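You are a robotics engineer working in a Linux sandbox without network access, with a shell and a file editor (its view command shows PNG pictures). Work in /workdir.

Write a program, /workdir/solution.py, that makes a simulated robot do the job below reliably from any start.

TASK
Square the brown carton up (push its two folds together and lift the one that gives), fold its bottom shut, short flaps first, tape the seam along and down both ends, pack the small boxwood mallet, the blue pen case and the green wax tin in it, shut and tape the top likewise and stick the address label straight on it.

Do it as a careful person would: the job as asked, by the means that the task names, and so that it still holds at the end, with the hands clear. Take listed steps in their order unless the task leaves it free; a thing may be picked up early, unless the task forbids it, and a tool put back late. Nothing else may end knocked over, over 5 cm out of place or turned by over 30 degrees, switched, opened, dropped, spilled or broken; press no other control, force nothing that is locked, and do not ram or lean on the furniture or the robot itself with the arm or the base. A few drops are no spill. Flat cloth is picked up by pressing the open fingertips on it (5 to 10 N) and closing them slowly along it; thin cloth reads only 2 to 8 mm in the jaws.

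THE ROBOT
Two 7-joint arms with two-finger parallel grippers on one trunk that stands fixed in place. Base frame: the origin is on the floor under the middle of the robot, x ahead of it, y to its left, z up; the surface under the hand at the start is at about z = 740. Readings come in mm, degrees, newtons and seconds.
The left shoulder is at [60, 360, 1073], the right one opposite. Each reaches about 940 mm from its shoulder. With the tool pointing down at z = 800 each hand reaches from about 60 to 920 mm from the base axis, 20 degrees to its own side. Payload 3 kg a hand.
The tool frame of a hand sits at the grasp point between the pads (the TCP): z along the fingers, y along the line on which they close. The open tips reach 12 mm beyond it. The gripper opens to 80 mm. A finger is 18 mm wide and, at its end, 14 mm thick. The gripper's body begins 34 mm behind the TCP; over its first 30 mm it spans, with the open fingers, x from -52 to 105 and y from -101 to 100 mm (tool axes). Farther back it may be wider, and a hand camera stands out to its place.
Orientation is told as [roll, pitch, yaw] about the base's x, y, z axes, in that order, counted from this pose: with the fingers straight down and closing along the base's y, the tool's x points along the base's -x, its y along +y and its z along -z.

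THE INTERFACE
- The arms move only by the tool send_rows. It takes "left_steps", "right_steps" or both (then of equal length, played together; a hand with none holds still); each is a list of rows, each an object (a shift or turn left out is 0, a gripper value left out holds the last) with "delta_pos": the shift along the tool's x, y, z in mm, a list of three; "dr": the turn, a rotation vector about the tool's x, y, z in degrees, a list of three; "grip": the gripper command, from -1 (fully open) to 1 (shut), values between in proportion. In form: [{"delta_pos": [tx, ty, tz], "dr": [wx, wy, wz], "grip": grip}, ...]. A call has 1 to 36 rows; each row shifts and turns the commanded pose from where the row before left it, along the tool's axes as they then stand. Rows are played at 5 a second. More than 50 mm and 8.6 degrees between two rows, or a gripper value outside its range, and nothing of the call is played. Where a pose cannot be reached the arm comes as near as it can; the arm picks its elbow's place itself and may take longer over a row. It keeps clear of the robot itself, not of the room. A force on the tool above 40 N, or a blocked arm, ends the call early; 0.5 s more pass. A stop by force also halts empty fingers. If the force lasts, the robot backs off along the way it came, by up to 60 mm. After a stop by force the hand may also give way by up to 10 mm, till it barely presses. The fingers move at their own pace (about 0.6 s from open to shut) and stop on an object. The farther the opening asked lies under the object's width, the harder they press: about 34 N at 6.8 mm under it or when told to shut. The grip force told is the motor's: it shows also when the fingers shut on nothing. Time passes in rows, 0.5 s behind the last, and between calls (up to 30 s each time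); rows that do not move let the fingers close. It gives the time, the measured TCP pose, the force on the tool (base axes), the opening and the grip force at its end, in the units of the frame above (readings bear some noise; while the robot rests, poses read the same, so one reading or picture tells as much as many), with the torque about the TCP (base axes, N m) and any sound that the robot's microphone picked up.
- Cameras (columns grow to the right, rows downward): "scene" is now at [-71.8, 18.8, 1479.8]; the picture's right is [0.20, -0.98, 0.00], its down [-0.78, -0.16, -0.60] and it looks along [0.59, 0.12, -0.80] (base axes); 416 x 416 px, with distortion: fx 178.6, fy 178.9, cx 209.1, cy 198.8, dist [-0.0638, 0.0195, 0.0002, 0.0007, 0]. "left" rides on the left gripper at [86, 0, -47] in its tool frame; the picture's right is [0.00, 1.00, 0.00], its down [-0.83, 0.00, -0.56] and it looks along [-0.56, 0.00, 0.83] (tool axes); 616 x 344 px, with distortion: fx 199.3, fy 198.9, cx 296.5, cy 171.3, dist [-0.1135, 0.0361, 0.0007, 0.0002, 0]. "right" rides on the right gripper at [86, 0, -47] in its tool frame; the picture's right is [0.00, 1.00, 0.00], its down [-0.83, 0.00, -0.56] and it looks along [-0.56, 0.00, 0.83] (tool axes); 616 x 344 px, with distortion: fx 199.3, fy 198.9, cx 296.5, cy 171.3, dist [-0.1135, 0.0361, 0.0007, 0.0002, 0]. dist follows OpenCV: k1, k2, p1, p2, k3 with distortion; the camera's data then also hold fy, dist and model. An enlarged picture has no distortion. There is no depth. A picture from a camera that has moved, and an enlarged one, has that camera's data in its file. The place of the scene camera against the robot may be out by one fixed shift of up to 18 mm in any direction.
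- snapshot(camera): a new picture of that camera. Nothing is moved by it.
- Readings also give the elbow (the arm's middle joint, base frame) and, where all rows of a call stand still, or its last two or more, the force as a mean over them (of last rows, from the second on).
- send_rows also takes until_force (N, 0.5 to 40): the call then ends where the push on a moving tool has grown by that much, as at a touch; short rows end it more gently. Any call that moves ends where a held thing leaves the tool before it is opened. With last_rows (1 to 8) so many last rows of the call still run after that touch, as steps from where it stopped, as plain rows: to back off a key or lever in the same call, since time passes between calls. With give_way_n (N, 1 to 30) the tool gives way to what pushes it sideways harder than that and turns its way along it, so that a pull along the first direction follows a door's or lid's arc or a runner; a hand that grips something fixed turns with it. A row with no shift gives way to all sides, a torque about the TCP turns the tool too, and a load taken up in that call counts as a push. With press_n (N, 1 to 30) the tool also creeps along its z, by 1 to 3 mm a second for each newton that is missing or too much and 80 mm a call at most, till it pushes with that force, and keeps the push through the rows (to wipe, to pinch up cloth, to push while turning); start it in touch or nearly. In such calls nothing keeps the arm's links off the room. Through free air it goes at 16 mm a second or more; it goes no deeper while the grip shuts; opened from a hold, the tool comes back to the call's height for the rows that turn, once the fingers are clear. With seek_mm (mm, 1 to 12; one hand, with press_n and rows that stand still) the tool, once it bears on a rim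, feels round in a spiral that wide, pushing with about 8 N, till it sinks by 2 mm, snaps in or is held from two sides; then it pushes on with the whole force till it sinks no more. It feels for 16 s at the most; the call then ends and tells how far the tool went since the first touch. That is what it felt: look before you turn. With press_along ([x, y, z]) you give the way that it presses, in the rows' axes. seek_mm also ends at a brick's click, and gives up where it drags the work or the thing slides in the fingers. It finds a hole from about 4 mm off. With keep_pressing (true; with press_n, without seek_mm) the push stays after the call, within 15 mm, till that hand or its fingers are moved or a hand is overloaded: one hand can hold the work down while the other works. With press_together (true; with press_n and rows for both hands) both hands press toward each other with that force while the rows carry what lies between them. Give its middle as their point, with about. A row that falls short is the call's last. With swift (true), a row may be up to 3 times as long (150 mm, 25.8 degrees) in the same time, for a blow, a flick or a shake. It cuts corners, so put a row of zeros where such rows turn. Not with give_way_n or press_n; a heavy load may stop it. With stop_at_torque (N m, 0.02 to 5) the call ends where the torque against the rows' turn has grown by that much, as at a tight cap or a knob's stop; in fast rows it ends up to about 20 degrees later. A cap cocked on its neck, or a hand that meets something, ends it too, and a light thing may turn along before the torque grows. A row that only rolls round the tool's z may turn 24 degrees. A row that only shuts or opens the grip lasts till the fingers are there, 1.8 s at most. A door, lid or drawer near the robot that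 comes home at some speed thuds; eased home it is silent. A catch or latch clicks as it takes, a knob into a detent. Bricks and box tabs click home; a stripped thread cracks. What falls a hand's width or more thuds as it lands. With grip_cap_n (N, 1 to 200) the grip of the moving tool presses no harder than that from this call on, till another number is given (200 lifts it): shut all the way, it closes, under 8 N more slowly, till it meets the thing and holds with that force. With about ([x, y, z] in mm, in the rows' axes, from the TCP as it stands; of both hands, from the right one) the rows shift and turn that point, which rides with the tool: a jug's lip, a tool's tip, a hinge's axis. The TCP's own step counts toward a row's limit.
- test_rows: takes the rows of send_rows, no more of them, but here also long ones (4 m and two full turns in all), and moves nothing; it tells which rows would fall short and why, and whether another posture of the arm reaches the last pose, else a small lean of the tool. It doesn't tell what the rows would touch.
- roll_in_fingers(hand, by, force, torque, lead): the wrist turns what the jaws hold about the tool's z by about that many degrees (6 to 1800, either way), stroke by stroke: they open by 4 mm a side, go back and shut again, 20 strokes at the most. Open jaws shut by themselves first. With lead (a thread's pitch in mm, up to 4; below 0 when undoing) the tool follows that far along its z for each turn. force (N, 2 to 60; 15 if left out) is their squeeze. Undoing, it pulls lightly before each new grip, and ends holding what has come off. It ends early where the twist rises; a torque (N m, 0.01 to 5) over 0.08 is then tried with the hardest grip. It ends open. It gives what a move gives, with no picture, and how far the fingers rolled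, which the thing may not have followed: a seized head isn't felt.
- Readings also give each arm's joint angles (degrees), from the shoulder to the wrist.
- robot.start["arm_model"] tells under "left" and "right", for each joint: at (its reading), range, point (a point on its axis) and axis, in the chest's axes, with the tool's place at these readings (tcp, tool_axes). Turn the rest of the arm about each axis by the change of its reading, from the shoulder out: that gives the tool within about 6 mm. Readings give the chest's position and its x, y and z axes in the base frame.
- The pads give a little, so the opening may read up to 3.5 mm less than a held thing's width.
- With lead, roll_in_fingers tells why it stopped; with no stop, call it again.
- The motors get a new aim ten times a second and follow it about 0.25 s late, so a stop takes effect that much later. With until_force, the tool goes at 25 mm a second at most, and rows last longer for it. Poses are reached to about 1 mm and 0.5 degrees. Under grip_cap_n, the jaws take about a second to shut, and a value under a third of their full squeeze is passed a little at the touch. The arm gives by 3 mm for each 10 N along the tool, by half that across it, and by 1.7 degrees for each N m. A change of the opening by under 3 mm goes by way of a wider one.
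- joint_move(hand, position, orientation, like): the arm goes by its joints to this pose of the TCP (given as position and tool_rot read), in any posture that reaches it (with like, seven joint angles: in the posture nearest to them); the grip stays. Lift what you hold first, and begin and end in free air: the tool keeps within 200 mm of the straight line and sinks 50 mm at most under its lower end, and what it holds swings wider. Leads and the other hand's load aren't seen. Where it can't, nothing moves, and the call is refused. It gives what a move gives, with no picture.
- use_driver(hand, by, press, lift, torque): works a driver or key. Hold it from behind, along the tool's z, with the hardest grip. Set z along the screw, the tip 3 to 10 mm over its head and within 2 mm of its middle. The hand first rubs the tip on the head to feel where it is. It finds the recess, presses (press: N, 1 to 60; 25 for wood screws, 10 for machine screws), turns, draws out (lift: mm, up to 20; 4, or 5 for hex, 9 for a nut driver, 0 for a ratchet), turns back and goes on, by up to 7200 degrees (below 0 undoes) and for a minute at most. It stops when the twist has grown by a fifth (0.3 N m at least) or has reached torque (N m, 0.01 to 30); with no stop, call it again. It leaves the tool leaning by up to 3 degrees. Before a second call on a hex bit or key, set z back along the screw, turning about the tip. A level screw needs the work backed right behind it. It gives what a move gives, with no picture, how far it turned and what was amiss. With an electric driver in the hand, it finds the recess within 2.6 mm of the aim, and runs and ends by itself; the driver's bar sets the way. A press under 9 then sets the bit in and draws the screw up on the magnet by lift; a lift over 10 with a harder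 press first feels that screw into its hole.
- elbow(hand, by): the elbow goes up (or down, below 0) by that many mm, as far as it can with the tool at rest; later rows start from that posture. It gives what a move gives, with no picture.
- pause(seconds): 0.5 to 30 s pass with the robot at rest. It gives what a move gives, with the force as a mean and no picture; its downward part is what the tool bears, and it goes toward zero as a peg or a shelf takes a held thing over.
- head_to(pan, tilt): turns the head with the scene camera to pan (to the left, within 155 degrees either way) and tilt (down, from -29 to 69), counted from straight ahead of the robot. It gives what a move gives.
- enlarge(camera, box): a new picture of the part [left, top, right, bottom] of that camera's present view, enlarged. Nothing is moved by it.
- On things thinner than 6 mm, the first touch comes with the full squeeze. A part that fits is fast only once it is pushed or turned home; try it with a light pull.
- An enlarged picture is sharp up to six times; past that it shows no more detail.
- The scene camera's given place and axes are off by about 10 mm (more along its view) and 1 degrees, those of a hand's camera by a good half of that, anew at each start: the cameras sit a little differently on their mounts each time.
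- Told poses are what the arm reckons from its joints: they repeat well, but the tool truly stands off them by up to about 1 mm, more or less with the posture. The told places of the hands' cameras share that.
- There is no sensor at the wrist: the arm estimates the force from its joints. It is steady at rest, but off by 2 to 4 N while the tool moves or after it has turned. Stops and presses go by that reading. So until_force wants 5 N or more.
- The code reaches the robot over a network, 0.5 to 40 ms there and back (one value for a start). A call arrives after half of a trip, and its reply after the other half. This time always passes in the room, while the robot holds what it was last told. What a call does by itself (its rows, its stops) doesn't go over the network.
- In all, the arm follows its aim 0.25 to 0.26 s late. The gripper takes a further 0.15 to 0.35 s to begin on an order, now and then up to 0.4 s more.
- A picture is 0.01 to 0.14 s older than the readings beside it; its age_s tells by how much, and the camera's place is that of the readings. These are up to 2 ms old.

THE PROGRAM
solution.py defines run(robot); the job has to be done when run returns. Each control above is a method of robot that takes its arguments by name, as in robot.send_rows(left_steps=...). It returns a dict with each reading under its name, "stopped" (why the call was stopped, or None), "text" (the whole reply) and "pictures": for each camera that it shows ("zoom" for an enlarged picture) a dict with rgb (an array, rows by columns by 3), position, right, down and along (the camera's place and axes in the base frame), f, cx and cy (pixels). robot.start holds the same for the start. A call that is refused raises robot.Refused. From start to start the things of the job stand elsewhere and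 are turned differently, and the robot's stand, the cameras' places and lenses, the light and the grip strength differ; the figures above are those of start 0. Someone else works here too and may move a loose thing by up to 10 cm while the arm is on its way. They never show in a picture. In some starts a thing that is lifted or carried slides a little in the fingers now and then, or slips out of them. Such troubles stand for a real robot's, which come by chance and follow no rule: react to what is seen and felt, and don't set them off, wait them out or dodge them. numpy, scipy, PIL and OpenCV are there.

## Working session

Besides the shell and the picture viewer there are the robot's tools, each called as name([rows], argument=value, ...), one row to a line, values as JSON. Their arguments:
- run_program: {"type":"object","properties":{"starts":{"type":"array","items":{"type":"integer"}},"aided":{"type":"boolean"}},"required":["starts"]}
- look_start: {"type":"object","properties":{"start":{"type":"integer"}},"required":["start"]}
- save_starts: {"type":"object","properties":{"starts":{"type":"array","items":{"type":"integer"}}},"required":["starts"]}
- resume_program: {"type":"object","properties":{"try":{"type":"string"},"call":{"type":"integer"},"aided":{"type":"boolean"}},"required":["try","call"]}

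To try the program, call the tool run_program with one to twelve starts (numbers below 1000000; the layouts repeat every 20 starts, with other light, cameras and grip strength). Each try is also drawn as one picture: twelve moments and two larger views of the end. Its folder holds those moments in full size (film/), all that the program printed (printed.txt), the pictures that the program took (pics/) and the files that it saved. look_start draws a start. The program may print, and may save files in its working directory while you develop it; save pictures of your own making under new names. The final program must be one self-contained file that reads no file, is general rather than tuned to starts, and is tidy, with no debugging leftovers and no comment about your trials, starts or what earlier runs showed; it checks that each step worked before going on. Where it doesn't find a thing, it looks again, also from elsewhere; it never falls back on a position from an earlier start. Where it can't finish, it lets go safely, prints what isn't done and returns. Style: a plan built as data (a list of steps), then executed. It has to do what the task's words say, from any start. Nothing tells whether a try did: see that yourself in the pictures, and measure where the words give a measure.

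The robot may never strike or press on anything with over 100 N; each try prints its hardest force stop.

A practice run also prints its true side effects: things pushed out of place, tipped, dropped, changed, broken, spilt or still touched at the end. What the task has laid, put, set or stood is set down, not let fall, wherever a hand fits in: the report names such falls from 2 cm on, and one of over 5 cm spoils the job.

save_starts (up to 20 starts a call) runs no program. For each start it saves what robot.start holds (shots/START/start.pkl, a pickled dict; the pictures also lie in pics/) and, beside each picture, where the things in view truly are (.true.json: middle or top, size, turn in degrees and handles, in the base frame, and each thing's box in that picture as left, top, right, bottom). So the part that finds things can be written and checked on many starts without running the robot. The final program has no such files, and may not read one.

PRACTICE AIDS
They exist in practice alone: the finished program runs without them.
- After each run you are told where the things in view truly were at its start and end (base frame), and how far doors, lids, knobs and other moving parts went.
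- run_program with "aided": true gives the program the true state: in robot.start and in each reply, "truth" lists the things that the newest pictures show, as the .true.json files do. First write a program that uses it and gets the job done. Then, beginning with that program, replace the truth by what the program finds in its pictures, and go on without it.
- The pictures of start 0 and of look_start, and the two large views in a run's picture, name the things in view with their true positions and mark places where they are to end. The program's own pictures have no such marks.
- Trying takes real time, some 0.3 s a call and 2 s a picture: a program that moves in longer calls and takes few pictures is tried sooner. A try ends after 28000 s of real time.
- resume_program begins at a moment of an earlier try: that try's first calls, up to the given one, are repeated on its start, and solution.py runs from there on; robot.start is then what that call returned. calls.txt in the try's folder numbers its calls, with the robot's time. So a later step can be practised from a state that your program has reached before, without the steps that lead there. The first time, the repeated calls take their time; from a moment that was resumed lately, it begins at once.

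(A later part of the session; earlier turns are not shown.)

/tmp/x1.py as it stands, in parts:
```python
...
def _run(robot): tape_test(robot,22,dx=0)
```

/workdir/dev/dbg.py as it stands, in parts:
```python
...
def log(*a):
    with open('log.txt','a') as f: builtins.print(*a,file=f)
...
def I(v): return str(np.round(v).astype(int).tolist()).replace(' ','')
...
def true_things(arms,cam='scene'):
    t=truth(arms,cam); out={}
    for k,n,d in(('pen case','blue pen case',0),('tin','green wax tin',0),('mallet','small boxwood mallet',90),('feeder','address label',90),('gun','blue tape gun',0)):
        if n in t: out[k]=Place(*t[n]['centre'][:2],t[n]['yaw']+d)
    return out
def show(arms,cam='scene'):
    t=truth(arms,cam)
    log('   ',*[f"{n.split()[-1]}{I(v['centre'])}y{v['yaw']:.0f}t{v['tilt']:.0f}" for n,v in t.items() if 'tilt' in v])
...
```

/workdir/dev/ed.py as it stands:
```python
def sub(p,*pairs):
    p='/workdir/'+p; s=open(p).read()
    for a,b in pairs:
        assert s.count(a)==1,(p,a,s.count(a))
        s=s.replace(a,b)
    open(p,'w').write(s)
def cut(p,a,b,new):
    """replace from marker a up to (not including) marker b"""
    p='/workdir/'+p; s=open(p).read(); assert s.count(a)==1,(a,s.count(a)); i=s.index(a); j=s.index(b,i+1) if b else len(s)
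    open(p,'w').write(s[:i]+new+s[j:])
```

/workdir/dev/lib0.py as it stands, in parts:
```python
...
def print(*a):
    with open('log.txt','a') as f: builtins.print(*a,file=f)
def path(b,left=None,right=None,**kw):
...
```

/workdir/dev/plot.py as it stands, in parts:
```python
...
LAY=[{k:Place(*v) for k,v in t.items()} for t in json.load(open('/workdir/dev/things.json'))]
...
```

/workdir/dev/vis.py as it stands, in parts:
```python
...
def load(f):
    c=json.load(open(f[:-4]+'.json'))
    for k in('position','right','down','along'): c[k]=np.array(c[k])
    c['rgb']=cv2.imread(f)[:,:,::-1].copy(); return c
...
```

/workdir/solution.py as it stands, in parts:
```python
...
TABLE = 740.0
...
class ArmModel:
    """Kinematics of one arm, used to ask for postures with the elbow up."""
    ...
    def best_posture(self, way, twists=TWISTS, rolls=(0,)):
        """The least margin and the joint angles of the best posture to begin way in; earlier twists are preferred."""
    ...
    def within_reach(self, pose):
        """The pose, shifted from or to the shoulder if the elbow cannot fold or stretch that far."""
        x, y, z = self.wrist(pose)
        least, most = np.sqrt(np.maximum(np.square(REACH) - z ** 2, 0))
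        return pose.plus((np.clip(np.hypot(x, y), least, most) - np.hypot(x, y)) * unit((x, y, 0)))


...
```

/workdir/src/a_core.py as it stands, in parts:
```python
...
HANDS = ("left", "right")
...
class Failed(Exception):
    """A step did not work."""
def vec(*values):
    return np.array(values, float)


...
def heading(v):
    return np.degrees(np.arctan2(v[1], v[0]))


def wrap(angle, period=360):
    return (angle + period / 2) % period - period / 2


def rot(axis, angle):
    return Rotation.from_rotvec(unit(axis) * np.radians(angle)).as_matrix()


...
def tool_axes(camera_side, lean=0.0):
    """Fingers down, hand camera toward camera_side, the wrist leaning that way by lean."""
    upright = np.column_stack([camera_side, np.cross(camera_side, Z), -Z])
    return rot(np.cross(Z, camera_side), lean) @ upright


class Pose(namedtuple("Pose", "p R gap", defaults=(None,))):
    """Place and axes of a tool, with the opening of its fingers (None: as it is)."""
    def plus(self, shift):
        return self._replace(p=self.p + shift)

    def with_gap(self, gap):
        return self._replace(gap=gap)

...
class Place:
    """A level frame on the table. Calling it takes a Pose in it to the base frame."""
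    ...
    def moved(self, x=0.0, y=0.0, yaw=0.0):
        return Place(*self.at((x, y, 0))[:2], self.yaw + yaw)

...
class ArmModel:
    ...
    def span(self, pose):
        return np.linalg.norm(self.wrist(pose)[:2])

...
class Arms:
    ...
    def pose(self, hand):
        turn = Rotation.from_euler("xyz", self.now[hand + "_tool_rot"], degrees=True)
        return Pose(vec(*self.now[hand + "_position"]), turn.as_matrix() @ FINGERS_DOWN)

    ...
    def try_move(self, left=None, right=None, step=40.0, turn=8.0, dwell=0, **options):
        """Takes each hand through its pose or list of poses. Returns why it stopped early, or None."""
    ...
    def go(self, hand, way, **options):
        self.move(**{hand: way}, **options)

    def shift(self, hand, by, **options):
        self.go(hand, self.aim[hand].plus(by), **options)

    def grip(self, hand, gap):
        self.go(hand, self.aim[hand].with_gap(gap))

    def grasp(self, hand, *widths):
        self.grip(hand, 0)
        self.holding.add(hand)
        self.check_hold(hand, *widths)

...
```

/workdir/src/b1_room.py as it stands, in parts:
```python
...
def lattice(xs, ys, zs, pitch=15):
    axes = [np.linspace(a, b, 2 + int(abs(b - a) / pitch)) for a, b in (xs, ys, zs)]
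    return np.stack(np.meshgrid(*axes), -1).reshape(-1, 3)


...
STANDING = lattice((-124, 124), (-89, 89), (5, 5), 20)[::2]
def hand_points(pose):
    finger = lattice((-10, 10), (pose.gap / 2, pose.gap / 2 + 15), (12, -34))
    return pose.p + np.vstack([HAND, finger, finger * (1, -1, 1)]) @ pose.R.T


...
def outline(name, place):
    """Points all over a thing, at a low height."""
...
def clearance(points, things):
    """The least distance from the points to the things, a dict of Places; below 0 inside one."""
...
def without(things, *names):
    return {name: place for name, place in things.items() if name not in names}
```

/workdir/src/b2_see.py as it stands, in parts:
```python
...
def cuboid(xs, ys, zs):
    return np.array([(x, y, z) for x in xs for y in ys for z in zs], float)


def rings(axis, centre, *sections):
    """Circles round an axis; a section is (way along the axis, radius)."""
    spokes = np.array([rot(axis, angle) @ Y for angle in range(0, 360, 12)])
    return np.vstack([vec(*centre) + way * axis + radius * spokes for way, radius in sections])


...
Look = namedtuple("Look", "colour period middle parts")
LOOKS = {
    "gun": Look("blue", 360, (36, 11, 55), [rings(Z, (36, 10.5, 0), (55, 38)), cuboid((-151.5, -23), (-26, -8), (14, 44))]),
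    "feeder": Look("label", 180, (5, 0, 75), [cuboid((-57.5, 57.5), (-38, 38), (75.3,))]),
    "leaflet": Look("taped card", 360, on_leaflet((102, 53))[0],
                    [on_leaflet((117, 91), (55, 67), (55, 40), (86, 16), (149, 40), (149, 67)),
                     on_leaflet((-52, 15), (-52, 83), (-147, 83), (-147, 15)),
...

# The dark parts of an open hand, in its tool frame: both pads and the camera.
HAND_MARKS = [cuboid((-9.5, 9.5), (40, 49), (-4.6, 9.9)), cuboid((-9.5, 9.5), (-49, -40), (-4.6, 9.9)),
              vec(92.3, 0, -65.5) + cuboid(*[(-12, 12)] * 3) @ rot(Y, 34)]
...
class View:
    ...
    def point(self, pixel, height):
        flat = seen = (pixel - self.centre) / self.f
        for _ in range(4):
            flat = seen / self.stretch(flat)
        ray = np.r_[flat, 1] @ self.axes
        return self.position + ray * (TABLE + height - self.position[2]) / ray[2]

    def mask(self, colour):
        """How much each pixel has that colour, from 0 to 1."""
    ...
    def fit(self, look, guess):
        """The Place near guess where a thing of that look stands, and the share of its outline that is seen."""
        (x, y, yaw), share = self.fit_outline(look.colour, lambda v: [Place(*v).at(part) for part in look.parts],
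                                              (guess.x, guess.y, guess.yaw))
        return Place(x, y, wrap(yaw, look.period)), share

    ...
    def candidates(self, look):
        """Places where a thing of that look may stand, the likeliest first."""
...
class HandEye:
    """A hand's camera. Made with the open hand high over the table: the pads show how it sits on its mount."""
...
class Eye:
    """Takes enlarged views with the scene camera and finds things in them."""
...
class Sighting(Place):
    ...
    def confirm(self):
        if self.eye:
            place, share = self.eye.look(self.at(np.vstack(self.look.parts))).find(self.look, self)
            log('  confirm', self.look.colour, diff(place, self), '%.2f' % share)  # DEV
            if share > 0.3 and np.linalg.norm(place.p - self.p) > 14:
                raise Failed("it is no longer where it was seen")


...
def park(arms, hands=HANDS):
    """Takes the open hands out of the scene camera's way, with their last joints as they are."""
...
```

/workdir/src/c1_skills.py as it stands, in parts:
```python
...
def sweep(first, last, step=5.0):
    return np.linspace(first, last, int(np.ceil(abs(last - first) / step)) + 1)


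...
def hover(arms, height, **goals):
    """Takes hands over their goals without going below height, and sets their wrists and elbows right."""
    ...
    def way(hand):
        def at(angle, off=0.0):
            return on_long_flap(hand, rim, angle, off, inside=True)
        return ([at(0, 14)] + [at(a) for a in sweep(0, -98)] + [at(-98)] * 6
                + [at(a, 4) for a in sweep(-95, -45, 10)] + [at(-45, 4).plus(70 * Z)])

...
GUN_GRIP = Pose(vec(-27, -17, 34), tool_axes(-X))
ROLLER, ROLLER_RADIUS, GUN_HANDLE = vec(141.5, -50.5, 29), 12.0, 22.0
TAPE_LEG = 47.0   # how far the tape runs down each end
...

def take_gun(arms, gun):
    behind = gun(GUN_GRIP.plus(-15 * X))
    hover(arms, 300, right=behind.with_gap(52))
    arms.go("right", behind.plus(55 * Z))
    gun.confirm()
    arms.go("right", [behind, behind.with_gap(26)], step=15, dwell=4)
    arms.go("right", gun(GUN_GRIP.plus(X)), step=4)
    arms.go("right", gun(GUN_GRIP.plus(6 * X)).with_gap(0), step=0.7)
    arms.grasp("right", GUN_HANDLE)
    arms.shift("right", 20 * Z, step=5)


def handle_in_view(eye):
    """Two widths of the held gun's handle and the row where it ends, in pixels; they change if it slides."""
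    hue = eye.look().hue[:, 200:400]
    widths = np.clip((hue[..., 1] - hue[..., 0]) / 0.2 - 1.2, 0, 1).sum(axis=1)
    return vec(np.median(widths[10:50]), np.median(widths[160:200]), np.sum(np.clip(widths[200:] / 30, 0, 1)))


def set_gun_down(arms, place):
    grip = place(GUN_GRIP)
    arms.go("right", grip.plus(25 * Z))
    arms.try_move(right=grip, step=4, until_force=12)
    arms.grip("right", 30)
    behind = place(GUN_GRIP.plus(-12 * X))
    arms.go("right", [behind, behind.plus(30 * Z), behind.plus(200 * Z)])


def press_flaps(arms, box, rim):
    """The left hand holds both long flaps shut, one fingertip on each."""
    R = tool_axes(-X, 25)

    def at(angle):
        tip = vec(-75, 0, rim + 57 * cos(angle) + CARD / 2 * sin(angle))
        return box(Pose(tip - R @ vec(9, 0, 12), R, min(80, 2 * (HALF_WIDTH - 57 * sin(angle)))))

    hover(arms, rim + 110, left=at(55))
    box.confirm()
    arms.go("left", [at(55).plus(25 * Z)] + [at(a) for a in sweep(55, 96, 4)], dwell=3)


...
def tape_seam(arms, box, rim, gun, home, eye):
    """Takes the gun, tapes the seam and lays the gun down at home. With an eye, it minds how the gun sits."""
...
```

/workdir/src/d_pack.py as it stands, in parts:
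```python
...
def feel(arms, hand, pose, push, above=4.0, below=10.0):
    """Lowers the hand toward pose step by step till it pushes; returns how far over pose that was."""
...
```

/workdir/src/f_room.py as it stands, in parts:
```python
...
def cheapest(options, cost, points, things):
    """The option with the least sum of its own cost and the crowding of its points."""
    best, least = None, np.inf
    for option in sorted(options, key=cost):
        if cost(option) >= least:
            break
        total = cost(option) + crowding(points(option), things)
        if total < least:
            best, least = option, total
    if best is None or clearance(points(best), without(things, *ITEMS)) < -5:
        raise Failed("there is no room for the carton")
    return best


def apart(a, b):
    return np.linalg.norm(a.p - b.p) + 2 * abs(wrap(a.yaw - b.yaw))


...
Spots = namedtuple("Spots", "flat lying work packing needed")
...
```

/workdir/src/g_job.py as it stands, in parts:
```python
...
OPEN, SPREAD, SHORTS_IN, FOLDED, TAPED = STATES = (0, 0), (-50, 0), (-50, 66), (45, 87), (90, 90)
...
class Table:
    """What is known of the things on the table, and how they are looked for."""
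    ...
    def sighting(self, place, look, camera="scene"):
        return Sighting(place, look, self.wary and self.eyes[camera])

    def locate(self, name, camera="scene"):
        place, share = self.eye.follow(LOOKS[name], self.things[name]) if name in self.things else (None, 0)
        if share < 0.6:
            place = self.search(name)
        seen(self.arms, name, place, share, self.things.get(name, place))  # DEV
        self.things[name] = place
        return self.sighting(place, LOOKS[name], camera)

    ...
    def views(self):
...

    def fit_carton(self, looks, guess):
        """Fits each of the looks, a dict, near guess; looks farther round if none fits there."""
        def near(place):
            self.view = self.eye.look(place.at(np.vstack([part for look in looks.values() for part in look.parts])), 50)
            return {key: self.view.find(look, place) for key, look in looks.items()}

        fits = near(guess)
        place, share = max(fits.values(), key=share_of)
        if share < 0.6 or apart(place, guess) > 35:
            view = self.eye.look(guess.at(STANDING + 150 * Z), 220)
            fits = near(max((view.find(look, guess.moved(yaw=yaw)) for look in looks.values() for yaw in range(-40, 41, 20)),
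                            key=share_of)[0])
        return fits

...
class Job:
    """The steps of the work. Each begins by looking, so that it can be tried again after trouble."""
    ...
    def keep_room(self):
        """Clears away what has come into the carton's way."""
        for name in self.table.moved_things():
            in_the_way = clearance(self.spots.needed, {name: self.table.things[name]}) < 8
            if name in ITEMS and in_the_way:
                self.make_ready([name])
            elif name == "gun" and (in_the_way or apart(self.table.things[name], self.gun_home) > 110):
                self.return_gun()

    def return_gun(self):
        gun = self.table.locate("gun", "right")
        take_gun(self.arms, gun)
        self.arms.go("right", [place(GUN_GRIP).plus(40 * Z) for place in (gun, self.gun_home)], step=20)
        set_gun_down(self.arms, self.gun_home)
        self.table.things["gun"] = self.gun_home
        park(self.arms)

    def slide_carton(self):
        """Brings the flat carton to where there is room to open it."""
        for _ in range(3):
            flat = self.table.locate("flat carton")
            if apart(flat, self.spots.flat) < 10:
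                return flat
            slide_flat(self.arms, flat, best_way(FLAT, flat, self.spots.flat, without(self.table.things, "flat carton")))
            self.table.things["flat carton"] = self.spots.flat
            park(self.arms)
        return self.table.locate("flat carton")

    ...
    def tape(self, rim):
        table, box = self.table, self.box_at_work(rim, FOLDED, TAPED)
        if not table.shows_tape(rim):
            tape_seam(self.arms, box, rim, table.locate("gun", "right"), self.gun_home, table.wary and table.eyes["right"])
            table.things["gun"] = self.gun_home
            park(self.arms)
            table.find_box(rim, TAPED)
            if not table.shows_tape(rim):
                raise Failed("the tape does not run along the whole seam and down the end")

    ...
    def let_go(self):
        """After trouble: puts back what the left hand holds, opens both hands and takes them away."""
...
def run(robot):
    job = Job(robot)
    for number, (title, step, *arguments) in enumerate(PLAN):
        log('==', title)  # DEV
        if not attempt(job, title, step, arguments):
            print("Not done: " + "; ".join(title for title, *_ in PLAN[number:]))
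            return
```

View /workdir/view/m.png

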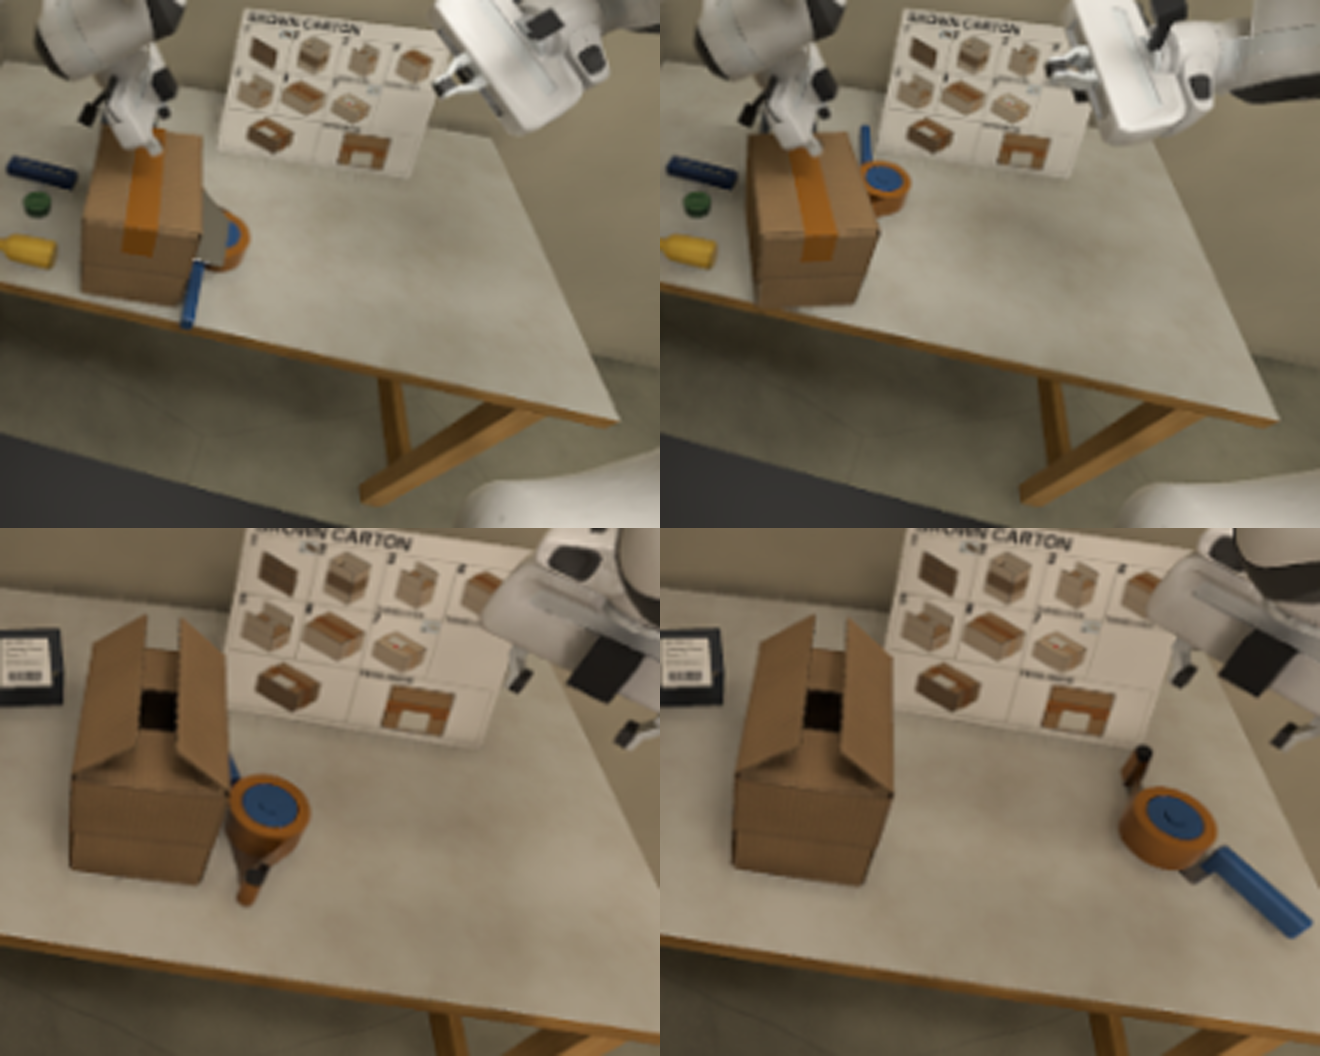

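```bash
cd /workdir; cp -r src dev/bak_5; python3 - <<'E'
import sys; sys.path.insert(0,'dev')
from ed import *
sub('src/b2_see.py',("""
# The dark parts of an open hand""","""
# With its side plate up, the gun shows little more of its blue than the handle.
OVERTURNED_GUN = Look("blue", 360, (-87, 17, 34), [np.minimum(rings(Z, (36, -10.5, 0), (54, 38)), (100, -23, 54)),
                                                   cuboid((-151.5, -28), (8, 26), (14, 44))])

# The dark parts of an open hand"""))
sub('src/c1_skills.py',("""def press_flaps(arms""",'''def drag_gun(arms, roll, goal):
    """Presses the right fingertips on the gun's roll and slides that to goal."""
    touch = roll(Pose(vec(0, -8, 70), tool_axes(-Y, 22), 40))
    hover(arms, 300, right=touch)
    arms.go("right", touch.plus(60 * Z), step=25)
    feel(arms, "right", touch, 13, above=15)
    arms.shift("right", goal.p - roll.p, step=8)
    arms.shift("right", 200 * Z)


def carry_gun(arms, gun, goal):
    take_gun(arms, gun)
    hover(arms, 300, right=goal(GUN_GRIP))
    set_gun_down(arms, goal)


def turn_gun_over(arms, gun, goal):
    """Raises the overturned gun by its tail till it hangs from the fingers, and lays it on its other side at goal."""
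    def at(place, side, angle, gap=None):
        return place(Pose(vec(150, 17 * side, 0) + rot(Y, angle) @ vec(-283, 0, 29) + 3 * Z, tool_axes(side * X), gap))

    hover(arms, 300, right=at(gun, 1, 0, 52))
    arms.go("right", at(gun, 1, 0).plus(55 * Z))
    gun.confirm()
    arms.go("right", at(gun, 1, 0), step=12)
    arms.grasp("right", GUN_HANDLE)
    arms.go("right", [at(gun, 1, angle) for angle in sweep(0, 90, 3)])
    hover(arms, 330, right=at(goal, -1, 90))
    arms.try_move(right=at(goal, -1, 90).plus(-8 * Z), step=4, until_force=6)
    arms.go("right", [at(goal, -1, angle) for angle in sweep(80, 0, 3)])
    arms.grip("right", 40)
    arms.shift("right", 200 * Z)


def press_flaps(arms'''))
sub('src/g_job.py',('''    def fit_carton(self''','''    def find_stray_gun(self):
        """The Place of the gun's roll, which shows as blue amid tape, and the gun on either side if it is made out."""
        for view in self.views():
            hubs = np.prod([cv2.GaussianBlur(view.mask(colour), (0, 0), view.f[0] / 45) for colour in ("blue", "blue", "tape")], axis=0)
            roll = view.point(vec(*np.unravel_index(hubs.argmax(), hubs.shape)[::-1]), 55)
            log('  roll', I(roll), '%.4f' % hubs.max())  # DEV
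            if hubs.max() > 0.002:
                view = self.eye.look(roll, 200)
                fits = [(*view.fit(look, guess), look) for look in (LOOKS["gun"], OVERTURNED_GUN) for guess in view.candidates(look)[:3]]
                log('  stray', *[f'{p} {s:.2f} {l is OVERTURNED_GUN}' for p, s, l in fits])  # DEV
                place, share, look = max(fits, key=share_of, default=(None, 0, None))
                return Place(*roll[:2]), self.sighting(place, look, "right") if share > 0.7 else None
        raise Failed("the gun is nowhere to be seen")

    def fit_carton(self'''),
('''        """Clears away what has come into the carton's way."""
''','''        """Clears away what has come into the carton's way."""
        if "gun" not in self.table.things:
            self.return_gun()
'''),
('''            tape_seam(self.arms, box, rim, table.locate("gun", "right"), self.gun_home, table.wary and table.eyes["right"])
''','''            gun = table.locate("gun", "right")
            del table.things["gun"]
            tape_seam(self.arms, box, rim, gun, self.gun_home, table.wary and table.eyes["right"])
'''))
cut('src/g_job.py','    def return_gun(self):','    def slide_carton','''    def return_gun(self):
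        """Brings the gun home from where it has fallen or been put."""
        table, (roll, gun) = self.table, self.table.find_stray_gun()
        things = {**without(table.things, "gun"), "open carton": self.spots.work}
        if not gun or clearance(hand_points(gun(GUN_GRIP.with_gap(52))), things) < -30:
            spots = [Place(x, y) for x in range(500, 640, 20) for y in range(-440, -150, 20)]
            drag_gun(self.arms, roll, max(spots, key=lambda spot: min(clearance([spot.p], things), 150) - apart(spot, roll) / 9))
            gun = table.find_stray_gun()[1]
        if not gun:
            raise Failed("the gun does not lie flat")
        if gun.look is OVERTURNED_GUN or apart(gun, self.gun_home) > 40:
            (turn_gun_over if gun.look is OVERTURNED_GUN else carry_gun)(self.arms, gun, self.gun_home)
            park(self.arms)
        table.things["gun"] = self.gun_home

''')
E
cat dev/ed.py; sed -n '/def return_gun/,/def slide_carton/p' src/g_job.py | tail -5; python3 - <<'E'
import sys; sys.path[:0]=['/workdir','/workdir/dev']
import subprocess; subprocess.run('dev/mk')
from plot import *
for i in range(20): print(i,*[f"{k}({LAY[i][k].x:.0f},{LAY[i][k].y:.0f},{LAY[i][k].yaw:.0f})" for k in ('gun','leaflet','table')],end=' | ' if i%2==0 else '\n')
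E
```

```text
def sub(p,*pairs):
    p='/workdir/'+p; s=open(p).read()
    for a,b in pairs:
        assert s.count(a)==1,(p,a,s.count(a))
        s=s.replace(a,b)
    open(p,'w').write(s)
def cut(p,a,b,new):
    """replace from marker a up to (not including) marker b"""
    p='/workdir/'+p; s=open(p).read(); assert s.count(a)==1,(a,s.count(a)); i=s.index(a); j=s.index(b,i+1) if b else len(s)
    open(p,'w').write(s[:i]+new+s[j:])
            (turn_gun_over if gun.look is OVERTURNED_GUN else carry_gun)(self.arms, gun, self.gun_home)
            park(self.arms)
        table.things["gun"] = self.gun_home

    def slide_carton(self):
0 gun(418,-416,10) leaflet(711,-290,0) table(219,534,0) | 1 gun(711,-429,10) leaflet(905,-275,3) table(420,534,0)
2 gun(462,-309,8) leaflet(704,-201,5) table(219,630,0) | 3 gun(553,-399,20) leaflet(771,-256,2) table(270,534,0)
4 gun(696,-428,11) leaflet(914,-206,3) table(420,531,0) | 5 gun(546,-447,21) leaflet(765,-317,-3) table(321,531,0)
6 gun(610,-395,7) leaflet(824,-330,2) table(318,531,0) | 7 gun(512,-325,17) leaflet(694,-288,0) table(270,582,0)
8 gun(423,-346,25) leaflet(630,-223,-6) table(219,585,0) | 9 gun(697,-416,28) leaflet(899,-273,-4) table(420,537,0)
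10 gun(659,-397,22) leaflet(848,-310,3) table(420,531,0) | 11 gun(459,-406,15) leaflet(685,-187,5) table(219,582,0)
12 gun(505,-363,5) leaflet(724,-366,-11) table(318,531,0) | 13 gun(417,-416,10) leaflet(713,-292,0) table(219,531,0)
14 gun(619,-415,10) leaflet(915,-290,0) table(420,537,0) | 15 gun(432,-393,-9) leaflet(638,-278,-0) table(219,579,0)
16 gun(559,-391,12) leaflet(779,-392,8) table(321,531,0) | 17 gun(475,-395,20) leaflet(679,-251,-3) table(219,531,0)
18 gun(564,-319,12) leaflet(750,-180,-1) table(270,582,0) | 19 gun(552,-412,12) leaflet(759,-200,-3) table(318,531,0)
```

```bash
cd /workdir; python3 - <<'E'
import sys; sys.path.insert(0,'dev')
from ed import *
sub('src/b1_room.py',('''    "open carton"''','''    "shut carton": [(0, 0, 124, 89, 0, 245)],
    "open carton"'''))
sub('src/f_room.py',("there is no room for the carton","there is no room to work in"))
sub('src/c1_skills.py',('''ROLLER, ROLLER_RADIUS, GUN''','''TAIL_GRIP = Pose(vec(-133, 17, 32), tool_axes(X))   # of the overturned gun
ROLLER, ROLLER_RADIUS, GUN'''),
('''        return place(Pose(vec(150, 17 * side, 0) + rot(Y, angle) @ vec(-283, 0, 29) + 3 * Z, tool_axes(side * X), gap))''',
'''        return place(Pose(150 * X + rot(Y, angle) @ (TAIL_GRIP.p * (1, side, 1) - 150 * X), tool_axes(side * X), gap))'''))
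cut('src/g_job.py','    def return_gun(self):','    def slide_carton','''    def return_gun(self):
        """Brings the gun home from where it has fallen or been put."""
        things = {**without(self.table.things, "gun"), "shut carton": self.spots.work}
        for _ in range(4):
            roll, gun = self.table.find_stray_gun()
            skill, grip = (turn_gun_over, TAIL_GRIP) if gun and gun.look is OVERTURNED_GUN else (carry_gun, GUN_GRIP)
            if gun and skill is carry_gun and apart(gun, self.gun_home) < 40:
                self.table.things["gun"] = gun
                return
            needed = hand_points(gun(grip.with_gap(52))) if gun else rings(Z, roll.p, (70, 75), (70, 150))
            if gun and clearance(needed, things) > 8:
                skill(self.arms, gun, self.gun_home)
            else:
                spots = [Place(x, y) for x in range(420, 720, 20) for y in range(-440, -190, 20) if x > things["table"].x + 130]
                drag_gun(self.arms, roll, cheapest(spots, lambda spot: apart(spot, roll), lambda spot: needed + spot.p - roll.p, things))
        raise Failed("the gun cannot be brought back")

''')
E
cat > dev/oldjob.py <<'E'
def old_job(robot,error,things,home,work):
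    job=Job(robot); arms=job.arms; job.let_go(); t=job.table=Table.__new__(Table); t.arms,t.wary=arms,True
    t.eye=Eye(arms); t.eye.error=vec(*error); t.eyes={'scene':t.eye,**{h:HandEye(arms,h) for h in HANDS}}
    t.things={**{k:Place(*v) for k,v in things.items()},**without(true_things(arms),'gun')}; job.gun_home=Place(*home); w=t.box=Place(*work); t.state=TAPED
    P=w.at(np.vstack([STANDING,lattice((-122,122),(-175,175),(88,88),20)])); job.spots=Spots(w,w,w,P,P); show(arms)
    return job
E
cat > dev/mkold <<'E'
#!/usr/bin/env python3
import sys,pickle,subprocess; sys.path[:0]=['/workdir','/workdir/dev']
subprocess.run('/workdir/dev/mk')
from plot import *
s=int(sys.argv[1]); f=open(f'/workdir/runs/059_start{s}/views.pkl','rb')
for _ in range(14): v=pickle.load(f)
P=lambda p:(p.x,p.y,p.yaw); L=LAY[s]
open('/tmp/x2.py','w').write(open('/workdir/dev/oldjob.py').read()+open('/workdir/dev/gunlib.py').read()+f"def _run(robot):\n    job=old_job(robot,{v['error'].tolist()},{ {k:P(L[k]) for k in ('table','leaflet')} },{P(L['gun'])},{sys.argv[2]}); arms=job.arms\n    "+sys.argv[3]+"\n")
subprocess.run(['/workdir/dev/mk','/tmp/x2.py'])
E
chmod +x dev/mkold; grep spots runs/059_start1/log.txt runs/059_start5/log.txt; tail -3 runs/059_start1/calls.txt | cut -c1-150; tail -2 runs/068_start1/calls.txt | cut -c1-150; dev/mkold 1 "(570,-10,0)" "attempt(job,'tape',Job.tape,[RIM_UPSIDE_DOWN]); show(arms)"
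```

```text
runs/059_start1/log.txt:  spots (550,-160,0) (550,-160,0) (570,-10,0)
runs/059_start5/log.txt:  spots (470,-90,0) (490,-120,0) (550,-10,0)
runs/059_start5/log.txt:  spots (470,-90,0) (490,-120,0) (550,-10,0)
215 424.4 s send_rows
216 424.4 s snapshot
217 426.6 s send_rows
219 436.7 s send_rows
220 438.8 s send_rows
```

resume_program(try="059_start1", call=217, aided=true)

```text
start 1: the program ran to its end; ended at 438 s after 14 calls; force stops 0; side effects: none; picture: runs/072_start1/film.png
truly, at the start (base frame, mm): brown carton middle [558.0, -3.0, 742.0], turned -95.0 degrees; small boxwood mallet middle [490.0, 254.0, 765.0], turned -1.0 degrees; brown carton inside top [514.0, 1.0, 828.0], turned -95.0 degrees; blue pen case middle [696.0, 211.0, 752.0], turned -95.0 degrees; green wax tin middle [611.0, 173.0, 752.0], turned -71.0 degrees; address label middle [826.0, 132.0, 815.0], turned -80.0 degrees; brown carton back wall middle [543.0, -173.0, 752.0], turned to 178.0 degrees (shut 90.0, open 0.0); brown carton back bottom flap middle [450.0, -164.0, 752.0], turned to 0.0 degrees (shut 90.0, open 0.0); brown carton back top flap middle [637.0, -181.0, 752.0], turned to 0.0 degrees (shut 90.0, open 0.0); brown carton front bottom flap middle [465.0, 5.0, 742.0], turned to 0.0 degrees (shut 90.0, open 0.0); brown carton left wall middle [561.0, 32.0, 749.0], turned to 2.0 degrees (shut 90.0, open 0.0); brown carton left bottom flap middle [472.0, 40.0, 749.0], turned to 0.0 degrees (shut 90.0, open 0.0); brown carton front top flap middle [652.0, -12.0, 742.0], turned to 0.0 degrees (shut 90.0, open 0.0); brown carton left top flap middle [651.0, 24.0, 749.0], turned to 0.0 degrees (shut 90.0, open 0.0); blue tape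 gun middle [710.0, -427.0, 769.0], turned 10.0 degrees
truly, at the end (base frame, mm): brown carton middle [570.0, 82.0, 876.0], turned 180.0 degrees; small boxwood mallet middle [482.0, 295.0, 765.0], turned -1.0 degrees; brown carton inside top [569.0, -5.0, 921.0], turned 180.0 degrees; blue pen case middle [704.0, 291.0, 752.0], turned -95.0 degrees; green wax tin middle [611.0, 271.0, 752.0], turned -72.0 degrees; address label middle [826.0, 132.0, 815.0], turned -80.0 degrees; brown carton back wall middle [569.0, -92.0, 876.0], turned to 90.1 degrees (shut 90.0, open 0.0); brown carton back bottom flap middle [569.0, -49.0, 927.0], turned to 90.2 degrees (shut 90.0, open 0.0); brown carton front bottom flap middle [569.0, 39.0, 927.0], turned to 90.3 degrees (shut 90.0, open 0.0); brown carton right bottom flap middle [491.0, -5.0, 923.0], turned to 90.0 degrees (shut 90.0, open 0.0); brown carton right wall middle [447.0, -5.0, 876.0], turned to 89.9 degrees (shut 90.0, open 0.0); brown carton back top flap middle [569.0, -91.0, 783.0], turned to 0.7 degrees (shut 90.0, open 0.0)
truly, parts that move: brown carton back wall turns from 90 (shut) to 0 (open) degrees: 178 at the start, 90.1 to 178 on the way, 90.1 at the end; brown carton back bottom flap turns from 90 (shut) to 0 (open) degrees: 0 at the start, 0 to 90.2 on the way, 90.2 at the end; brown carton back top flap turns from 90 (shut) to 0 (open) degrees: 0 at the start, 0 to 0.7 on the way, 0.7 at the end; brown carton front bottom flap turns from 90 (shut) to 0 (open) degrees: 0 at the start, 0 to 90.3 on the way, 90.3 at the end; brown carton left wall turns from 90 (shut) to 0 (open) degrees: 2 at the start, 2 to 2 on the way, 2 at the end; brown carton left bottom flap turns from 90 (shut)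 to 0 (open) degrees: 0 at the start, 0 to 0 on the way, 0 at the end; brown carton front top flap turns from 90 (shut) to 0 (open) degrees: 0 at the start, 0 to 1 on the way, 1 at the end; brown carton left top flap turns from 90 (shut) to 0 (open) degrees: 0 at the start, 0 to 0 on the way, 0 at the end
```

```bash
cd /workdir; cat runs/072_start1/printed.txt; sed 's/ [a-z][a-z]:-\?[0-9]*//g' runs/072_start1/log.txt | cut -c1-200 | head -90
```

```text
1 let_go t430 l[591,57,997] F[1,0,-2] g80 r[671,-452,1062] F[0,1,1] g42 C[570,82,876]y180t90 heard: thud
2 let_go t432 l[592,73,1042] F[0,1,-2] g80 r[674,-451,1112] F[0,1,-1] g42 
3 hover t435 l[419,350,1120] F[1,0,-1] g80 r[420,-350,1118] F[1,1,0] g80 
    carton[570,82,876]y180t90 mallet[482,295,765]y-1t91 case[704,291,752]y-95t0 tin[611,271,752]y-72t0 label[826,132,815]y-80t0
9 hover t437 l[420,350,1120] F[0,1,-1] g80 r[420,-351,1118] F[1,2,0] g80 
  roll [733,-420,795] 0.0589
  stray (716,-444,5) 0.97 False (646,-449,138) 0.21 False (720,-477,5) 0.62 True (693,-473,-162) 0.20 True
  states 0.43 0.32 0.40 0.80 0.88 (90, 90) 0.00
  seen box (570,-5,-0) 0.88 moved [-0.4,5.0,-0.1] err [-0.4,-0.4,-0.1]
  tape [[1.2, 1.2, 1.19, 1.2, 1.44], [0.76, 0.76, 0.75, 0.76, 0.97]]
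    carton[570,82,876]y180t90 mallet[482,295,765]y-1t91 case[704,291,752]y-95t0 tin[611,271,752]y-72t0 label[826,132,815]y-80t0
```

```bash
cd /workdir; dev/mkold 5 "(550,-10,0)" "global TAIL_GRIP; k=TAIL_GRIP; TAIL_GRIP=k._replace(p=k.p*(1,-1,1)); g=true_things(arms)['gun']; turn_gun_over(arms,Sighting(g,None,None),Place(540,-260,10)); TAIL_GRIP=k; park(arms); show(arms); r,g=job.table.find_stray_gun(); drag_gun(arms,r,Place(r.x,-190)); park(arms); show(arms); arms.go('right',arms.aim['right'].with_gap(80),grip_cap_n=22); attempt(job,'tape',Job.tape,[RIM_UPSIDE_DOWN]); show(arms)"
```

```text
(no output)
```

resume_program(try="059_start5", call=150, aided=true)

```text
start 5: the program ran to its end; ended at 339 s after 17 calls; force stops 0; side effects: order gun is still touched; picture: runs/073_start5/film.png
truly, at the start (base frame, mm): brown carton middle [561.0, -48.0, 742.0], turned -106.0 degrees; small boxwood mallet middle [375.0, 287.0, 765.0], turned 3.0 degrees; brown carton inside top [519.0, -35.0, 828.0], turned -106.0 degrees; blue pen case middle [613.0, 202.0, 752.0], turned 44.0 degrees; green wax tin middle [481.0, 262.0, 752.0], turned 55.0 degrees; address label middle [742.0, 199.0, 815.0], turned -77.0 degrees; brown carton front bottom flap middle [471.0, -21.0, 742.0], turned to 0.0 degrees (shut 90.0, open 0.0); brown carton left bottom flap middle [485.0, 11.0, 749.0], turned to 0.0 degrees (shut 90.0, open 0.0); brown carton back bottom flap middle [423.0, -184.0, 752.0], turned to 0.0 degrees (shut 90.0, open 0.0); label feeder middle [767.0, 204.0, 777.0], turned -77.0 degrees; brown carton left wall middle [571.0, -14.0, 749.0], turned to 2.0 degrees (shut 90.0, open 0.0); brown carton back wall middle [513.0,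 -211.0, 752.0], turned to 178.0 degrees (shut 90.0, open 0.0); brown carton left top flap middle [658.0, -39.0, 749.0], turned to 0.0 degrees (shut 90.0, open 0.0); brown carton front top flap middle [651.0, -74.0, 742.0], turned to 0.0 degrees (shut 90.0, open 0.0); brown carton back top flap middle [603.0, -237.0, 752.0], turned to 0.0 degrees (shut 90.0, open 0.0)
truly, at the end (base frame, mm): brown carton middle [550.0, 77.0, 876.0], turned -180.0 degrees; small boxwood mallet middle [375.0, 287.0, 765.0], turned 3.0 degrees; brown carton inside top [550.0, -10.0, 921.0], turned -180.0 degrees; blue pen case middle [605.0, 306.0, 752.0], turned 31.0 degrees; green wax tin middle [481.0, 262.0, 752.0], turned 55.0 degrees; address label middle [742.0, 199.0, 815.0], turned -77.0 degrees; blue tape gun middle [758.0, -364.0, 899.0], turned 21.0 degrees; leaflet middle [922.0, -307.0, 873.0], turned -81.0 degrees; brown carton front bottom flap middle [550.0, 45.0, 956.0], turned to 47.9 degrees (shut 90.0, open 0.0); brown carton back wall middle [550.0, -97.0, 876.0], turned to 90.3 degrees (shut 90.0, open 0.0); brown carton back bottom flap middle [550.0, -65.0, 957.0], turned to 46.7 degrees (shut 90.0, open 0.0); brown carton left bottom flap middle [628.0, -9.0, 925.0], turned to 87.3 degrees (shut 90.0, open 0.0); brown carton right bottom flap middle [471.0, -10.0, 925.0], turned to 87.2 degrees (shut 90.0, open 0.0); brown carton left wall middle [672.0, -9.0, 876.0], turned to 89.7 degrees (shut 90.0, open 0.0); brown carton back top flap middle [550.0, -96.0, 783.0], turned to 0.1 degrees (shut 90.0, open 0.0); brown carton right wall middle [428.0, -10.0, 876.0], turned to 89.7 degrees (shut 90.0, open 0.0)
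truly, parts that move: brown carton front bottom flap turns from 90 (shut) to 0 (open) degrees: 0 at the start, 0 to 47.9 on the way, 47.9 at the end; brown carton left bottom flap turns from 90 (shut) to 0 (open) degrees: 0 at the start, 0 to 87.3 on the way, 87.3 at the end; brown carton back bottom flap turns from 90 (shut) to 0 (open) degrees: 0 at the start, 0 to 46.7 on the way, 46.7 at the end; brown carton left wall turns from 90 (shut) to 0 (open) degrees: 2 at the start, 2 to 89.7 on the way, 89.7 at the end; brown carton back wall turns from 90 (shut) to 0 (open) degrees: 178 at the start, 90.3 to 178 on the way, 90.3 at the end; brown carton left top flap turns from 90 (shut) to 0 (open) degrees: 0 at the start, 0 to 0 on the way, 0 at the end; brown carton front top flap turns from 90 (shut) to 0 (open) degrees: 0 at the start, 0 to 0 on the way, 0 at the end; brown carton back top flap turns from 90 (shut) to 0 (open) degrees: 0 at the start, 0 to 0.1 on the way, 0.1 at the end
```

```bash
cd /workdir; cat runs/073_start5/printed.txt; sed 's/ [a-z][a-z]:-\?[0-9]*//g' runs/073_start5/log.txt | grep -v " hover \| swing " | cut -c1-170 | head -120
```

```text
1 let_go t314 l[421,350,1120] F[0,-1,-2] g80 r[421,-350,1120] F[0,-1,-5] g80 C[550,77,876]y-180t90 
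2 let_go t316 l[420,350,1170] F[0,0,-3] g80 r[421,-350,1170] F[-2,1,-2] g80 
    carton[550,77,876]y-180t90 mallet[375,287,765]y3t91 case[605,306,752]y31t0 tin[481,262,752]y55t0 label[742,199,815]y-77t0 gun[544,-445,769]y21t0
13 turn_gun_ove t328 r[426,-508,828] F[2,2,3] g52 
14 turn_gun_ove t330 r[426,-508,773] F[2,1,0] g52 
15 grasp t332 r[426,-508,772] F[2,0,0] g22 
16 turn_gun_ove t338 r[720,-396,1024] F[0,2,-2] g22 q[-130,-90,70,90,90,110,119] 
FAIL crash Failed('the right hand fell 45 mm short') ['_run:2053', 'turn_gun_over:893', 'hover:766', 'move:278']
```

```bash
cd /workdir; dev/mk; python3 - <<'E'
import sys,pickle; sys.path[:0]=['/workdir','/workdir/dev']
from solution import *
S=pickle.load(open('shots/0/start.pkl','rb'))
m=ArmModel(S['arm_model']['right'],np.array(S['chest position']),np.array(S['chest axes']))
for x,y in ((440,-280),(550,-280),(420,-416),(550,-440),(700,-420)):
    o=[]
    for yaw in range(120,260,10):
        way=[Pose(vec(x,y,TABLE+z),rot(Z,yaw)@tool_axes(-X)) for z in (300,200,100,34)]
        g,j=m.best_posture(way); o.append(f'{yaw}:{g:.0f}/{j[2]:.0f}')
    print(x,y,*o)
    o=[]
    for yaw in range(-60,70,10):
        P=Place(x,y,yaw); way=[P(Pose(vec(u,17,z),tool_axes(X))) for u,z in ((-133,300),(-133,150),(-133,32),(-90,120),(-45,210),(0,300))]
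        way[0]=m.within_reach(way[0]); way[1]=m.within_reach(way[1])
        g,j=m.best_posture(way); o.append(f'{yaw}:{g:.0f}/{j[2]:.0f}')
    print('  tail',*o)
E
sed 's/ [a-z][a-z]:-\?[0-9]*//g' runs/073_start5/log.txt | sed -n 4,12p | cut -c1-150
```

```text
440 -280 120:21/60 130:21/60 140:21/60 150:17/60 160:21/-60 170:21/-60 180:21/-60 190:21/-60 200:21/-60 210:21/-60 220:21/-60 230:15/60 240:21/60 250:21/60
  tail -60:18/60 -50:15/60 -40:1/0 -30:-1/0 -20:0/0 -10:5/-60 0:-7/0 10:-10/0 20:-10/0 30:-3/-60 40:-3/-60 50:-124/60 60:0/60
550 -280 120:18/0 130:18/0 140:18/0 150:18/0 160:18/0 170:18/0 180:18/0 190:18/0 200:18/0 210:8/0 220:-15/-20 230:-12/0 240:-50/60 250:-14/20
  tail -60:16/0 -50:14/0 -40:11/0 -30:9/0 -20:18/-60 -10:17/-60 0:16/-60 10:15/-60 20:15/-60 30:16/-60 40:17/-60 50:13/-60 60:4/60
420 -416 120:18/60 130:13/60 140:18/-60 150:18/-60 160:18/-60 170:18/-60 180:18/-60 190:18/-60 200:12/60 210:18/60 220:18/60 230:18/60 240:18/60 250:18/60
  tail -60:-1/0 -50:7/60 -40:4/-60 -30:-10/0 -20:-14/0 -10:-16/0 0:-17/0 10:-13/60 20:-10/60 30:-2/60 40:2/60 50:0/0 60:-1/0
550 -440 120:18/0 130:18/0 140:18/0 150:18/0 160:18/0 170:18/0 180:18/0 190:9/0 200:-14/-20 210:-50/-60 220:-12/0 230:-15/20 240:8/0 250:18/0
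  tail -60:12/0 -50:10/0 -40:17/-60 -30:18/-60 -20:16/-60 -10:15/-60 0:15/-60 10:16/-60 20:17/-60 30:16/-60 40:4/60 50:-2/0 60:8/0
700 -420 120:34/0 130:34/0 140:34/0 150:34/0 160:34/0 170:33/0 180:23/0 190:13/0 200:14/40 210:11/60 220:1/60 230:12/-60 240:14/-40 250:14/0
  tail -60:27/0 -50:25/0 -40:23/0 -30:21/0 -20:20/0 -10:19/0 0:19/0 10:10/0 20:-15/-20 30:-14/0 40:-5/-60 50:7/-60 60:17/-60
    carton[550,77,876]y-180t90 mallet[375,287,765]y3t91 case[605,306,752]y31t0 tin[481,262,752]y55t0 label[742,199,815]y-77t0 gun[544,-445,769]y21t0
10 swing t323 r[420,-350,1120] F[2,0,0] g80 q[15,-36,-11,145,-7,71,99] 
11 hover t325 r[427,-508,1040] F[2,2,1] g52 q[-62,-31,39,148,23,59,119] 
12 swing t327 r[426,-508,1040] F[3,2,0] g52 q[-87,-49,59,146,43,71,102] 
13 turn_gun_ove t328 r[426,-508,828] F[2,2,3] g52 
14 turn_gun_ove t330 r[426,-508,773] F[2,1,0] g52 
15 grasp t332 r[426,-508,772] F[2,0,0] g22 
16 turn_gun_ove t338 r[720,-396,1024] F[0,2,-2] g22 q[-130,-90,70,90,90,110,119] 
17 hover t339 r[720,-397,1025] F[4,3,-3] g22 q[-131,-91,69,90,92,111,119] 
```

```bash
cd /workdir; python3 - <<'E'
import sys; sys.path.insert(0,'dev')
from ed import *
cut('src/c1_skills.py','def take_gun','def handle_in_view','''def take_gun(arms, gun, grip=GUN_GRIP):
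    behind = gun(grip.plus(-15 * X))
    hover(arms, 300, right=behind.with_gap(52))
    arms.go("right", behind.plus(55 * Z))
    gun.confirm()
    arms.go("right", [behind, behind.with_gap(26)], step=15, dwell=4)
    arms.go("right", gun(grip.plus(X)), step=4)
    arms.go("right", gun(grip.plus(6 * X)).with_gap(0), step=0.7)
    arms.grasp("right", GUN_HANDLE)
    arms.shift("right", 20 * Z, step=5)


''')
cut('src/c1_skills.py','def set_gun_down','def drag_gun','''def set_gun_down(arms, place, grip=GUN_GRIP):
    arms.go("right", place(grip).plus(25 * Z), step=25)
    arms.try_move(right=place(grip), step=4, until_force=12)
    arms.grip("right", 30)
    behind = place(grip.plus(-12 * X))
    arms.go("right", [behind, behind.plus(30 * Z), behind.plus(200 * Z)])


''')
cut('src/c1_skills.py','def carry_gun','def press_flaps','''def carry_gun(arms, gun, grip, goal, laying):
    take_gun(arms, gun, grip)
    hover(arms, 300, right=goal(laying))
    set_gun_down(arms, goal, laying)


def turn_gun_over(arms, gun, grip, goal, laying):
    """Raises the gun by its tail till it hangs from the fingers, and lays it down on its other side."""
    def raised(pose, angle):
        return pose._replace(p=150 * X + rot(Y, angle) @ (pose.p - 150 * X))

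    hover(arms, 300, right=gun(grip).with_gap(52))
    arms.go("right", [arms.model["right"].within_reach(gun(grip).plus(150 * Z)), gun(grip).plus(45 * Z)])
    gun.confirm()
    arms.go("right", gun(grip), step=12)
    arms.grasp("right", GUN_HANDLE)
    arms.go("right", [gun(raised(grip, angle).plus(-1.5 * max(0, angle - 20) * X)) for angle in sweep(0, 90, 3)])
    hover(arms, 330, right=goal(raised(laying, 85)))
    arms.try_move(right=goal(raised(laying, 85)).plus(-8 * Z), step=4, until_force=6)
    arms.go("right", [goal(raised(laying, angle)) for angle in sweep(80, 0, 3)])
    arms.grip("right", 40)
    arms.shift("right", 40 * Z)


''')
cut('src/g_job.py','''            skill, grip = (turn_gun_over''','''        raise Failed("the gun cannot be brought''','''            if gun and gun.look is LOOKS["gun"] and apart(gun, self.gun_home) < 40:
                self.table.things["gun"] = gun
                return
            skill, *arguments = plan_return(self.arms, roll, gun, things, self.gun_home)
            log('  return', skill.__name__, *[a for a in arguments if isinstance(a, Place)])  # DEV
            skill(self.arms, *arguments)
''')
open('src/f_room.py','a').write('''

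def plan_return(arms, roll, gun, things, home):
    """The next move on the stray gun's way home, as a skill and its arguments; gun is None if only its roll is made out."""
    def turnable(pose):
        return abs(wrap(heading(-pose.R[:, 0]) - 35)) < 125

    def handy(pose):
        return turnable(pose) and arms.model["right"].span(pose) > 305

    spots = [Place(x, y) for x in range(420, 740, 20) for y in range(-440, -190, 20) if x > things["table"].x + 130]
    needed = rings(Z, roll.p, (70, 75), (70, 150))
    if gun:
        overturned = gun.look is OVERTURNED_GUN
        grip = TAIL_GRIP if overturned else GUN_GRIP
        grip = grip if turnable(gun(grip)) else Pose(grip.p, rot(Z, 180) @ grip.R)
        needed = hand_points(gun(grip).with_gap(52))
        if handy(gun(grip)) and clearance(needed, things) > 8:
            laying = Pose(grip.p * (1, -1, 1), rot(Z, 180) @ grip.R) if overturned else grip
            goals = [home] + [spot.moved(yaw=yaw) for spot in spots for yaw in range(-90, 91, 15)]
            goal = cheapest([goal for goal in goals if handy(goal(laying))], lambda goal: apart(goal, home),
                            lambda goal: np.vstack([outline("gun", goal), hand_points(goal(laying).with_gap(40))]), things)
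            return turn_gun_over if overturned else carry_gun, gun, grip, goal, laying
        spots = [spot for spot in spots if handy(gun(grip).plus(spot.p - roll.p - 15 * X))]
        needed = np.vstack([needed, outline("gun", gun)])
    return drag_gun, roll, cheapest(spots, lambda spot: apart(spot, roll) / 3, lambda spot: needed + spot.p - roll.p, things)
''')
E
dev/mkold 5 "(550,-10,0)" "g=true_things(arms)['gun']; turn_gun_over(arms,Sighting(g,None,None),Pose(vec(-133,-17,32),tool_axes(-X)),Place(540,-290,-25),TAIL_GRIP); park(arms); show(arms); r,g=job.table.find_stray_gun(); drag_gun(arms,r,Place(r.x,r.y+85)); park(arms); show(arms); arms.go('right',arms.aim['right'].with_gap(80),grip_cap_n=22); attempt(job,'tape',Job.tape,[RIM_UPSIDE_DOWN]); show(arms)"
```

```text
(no output)
```

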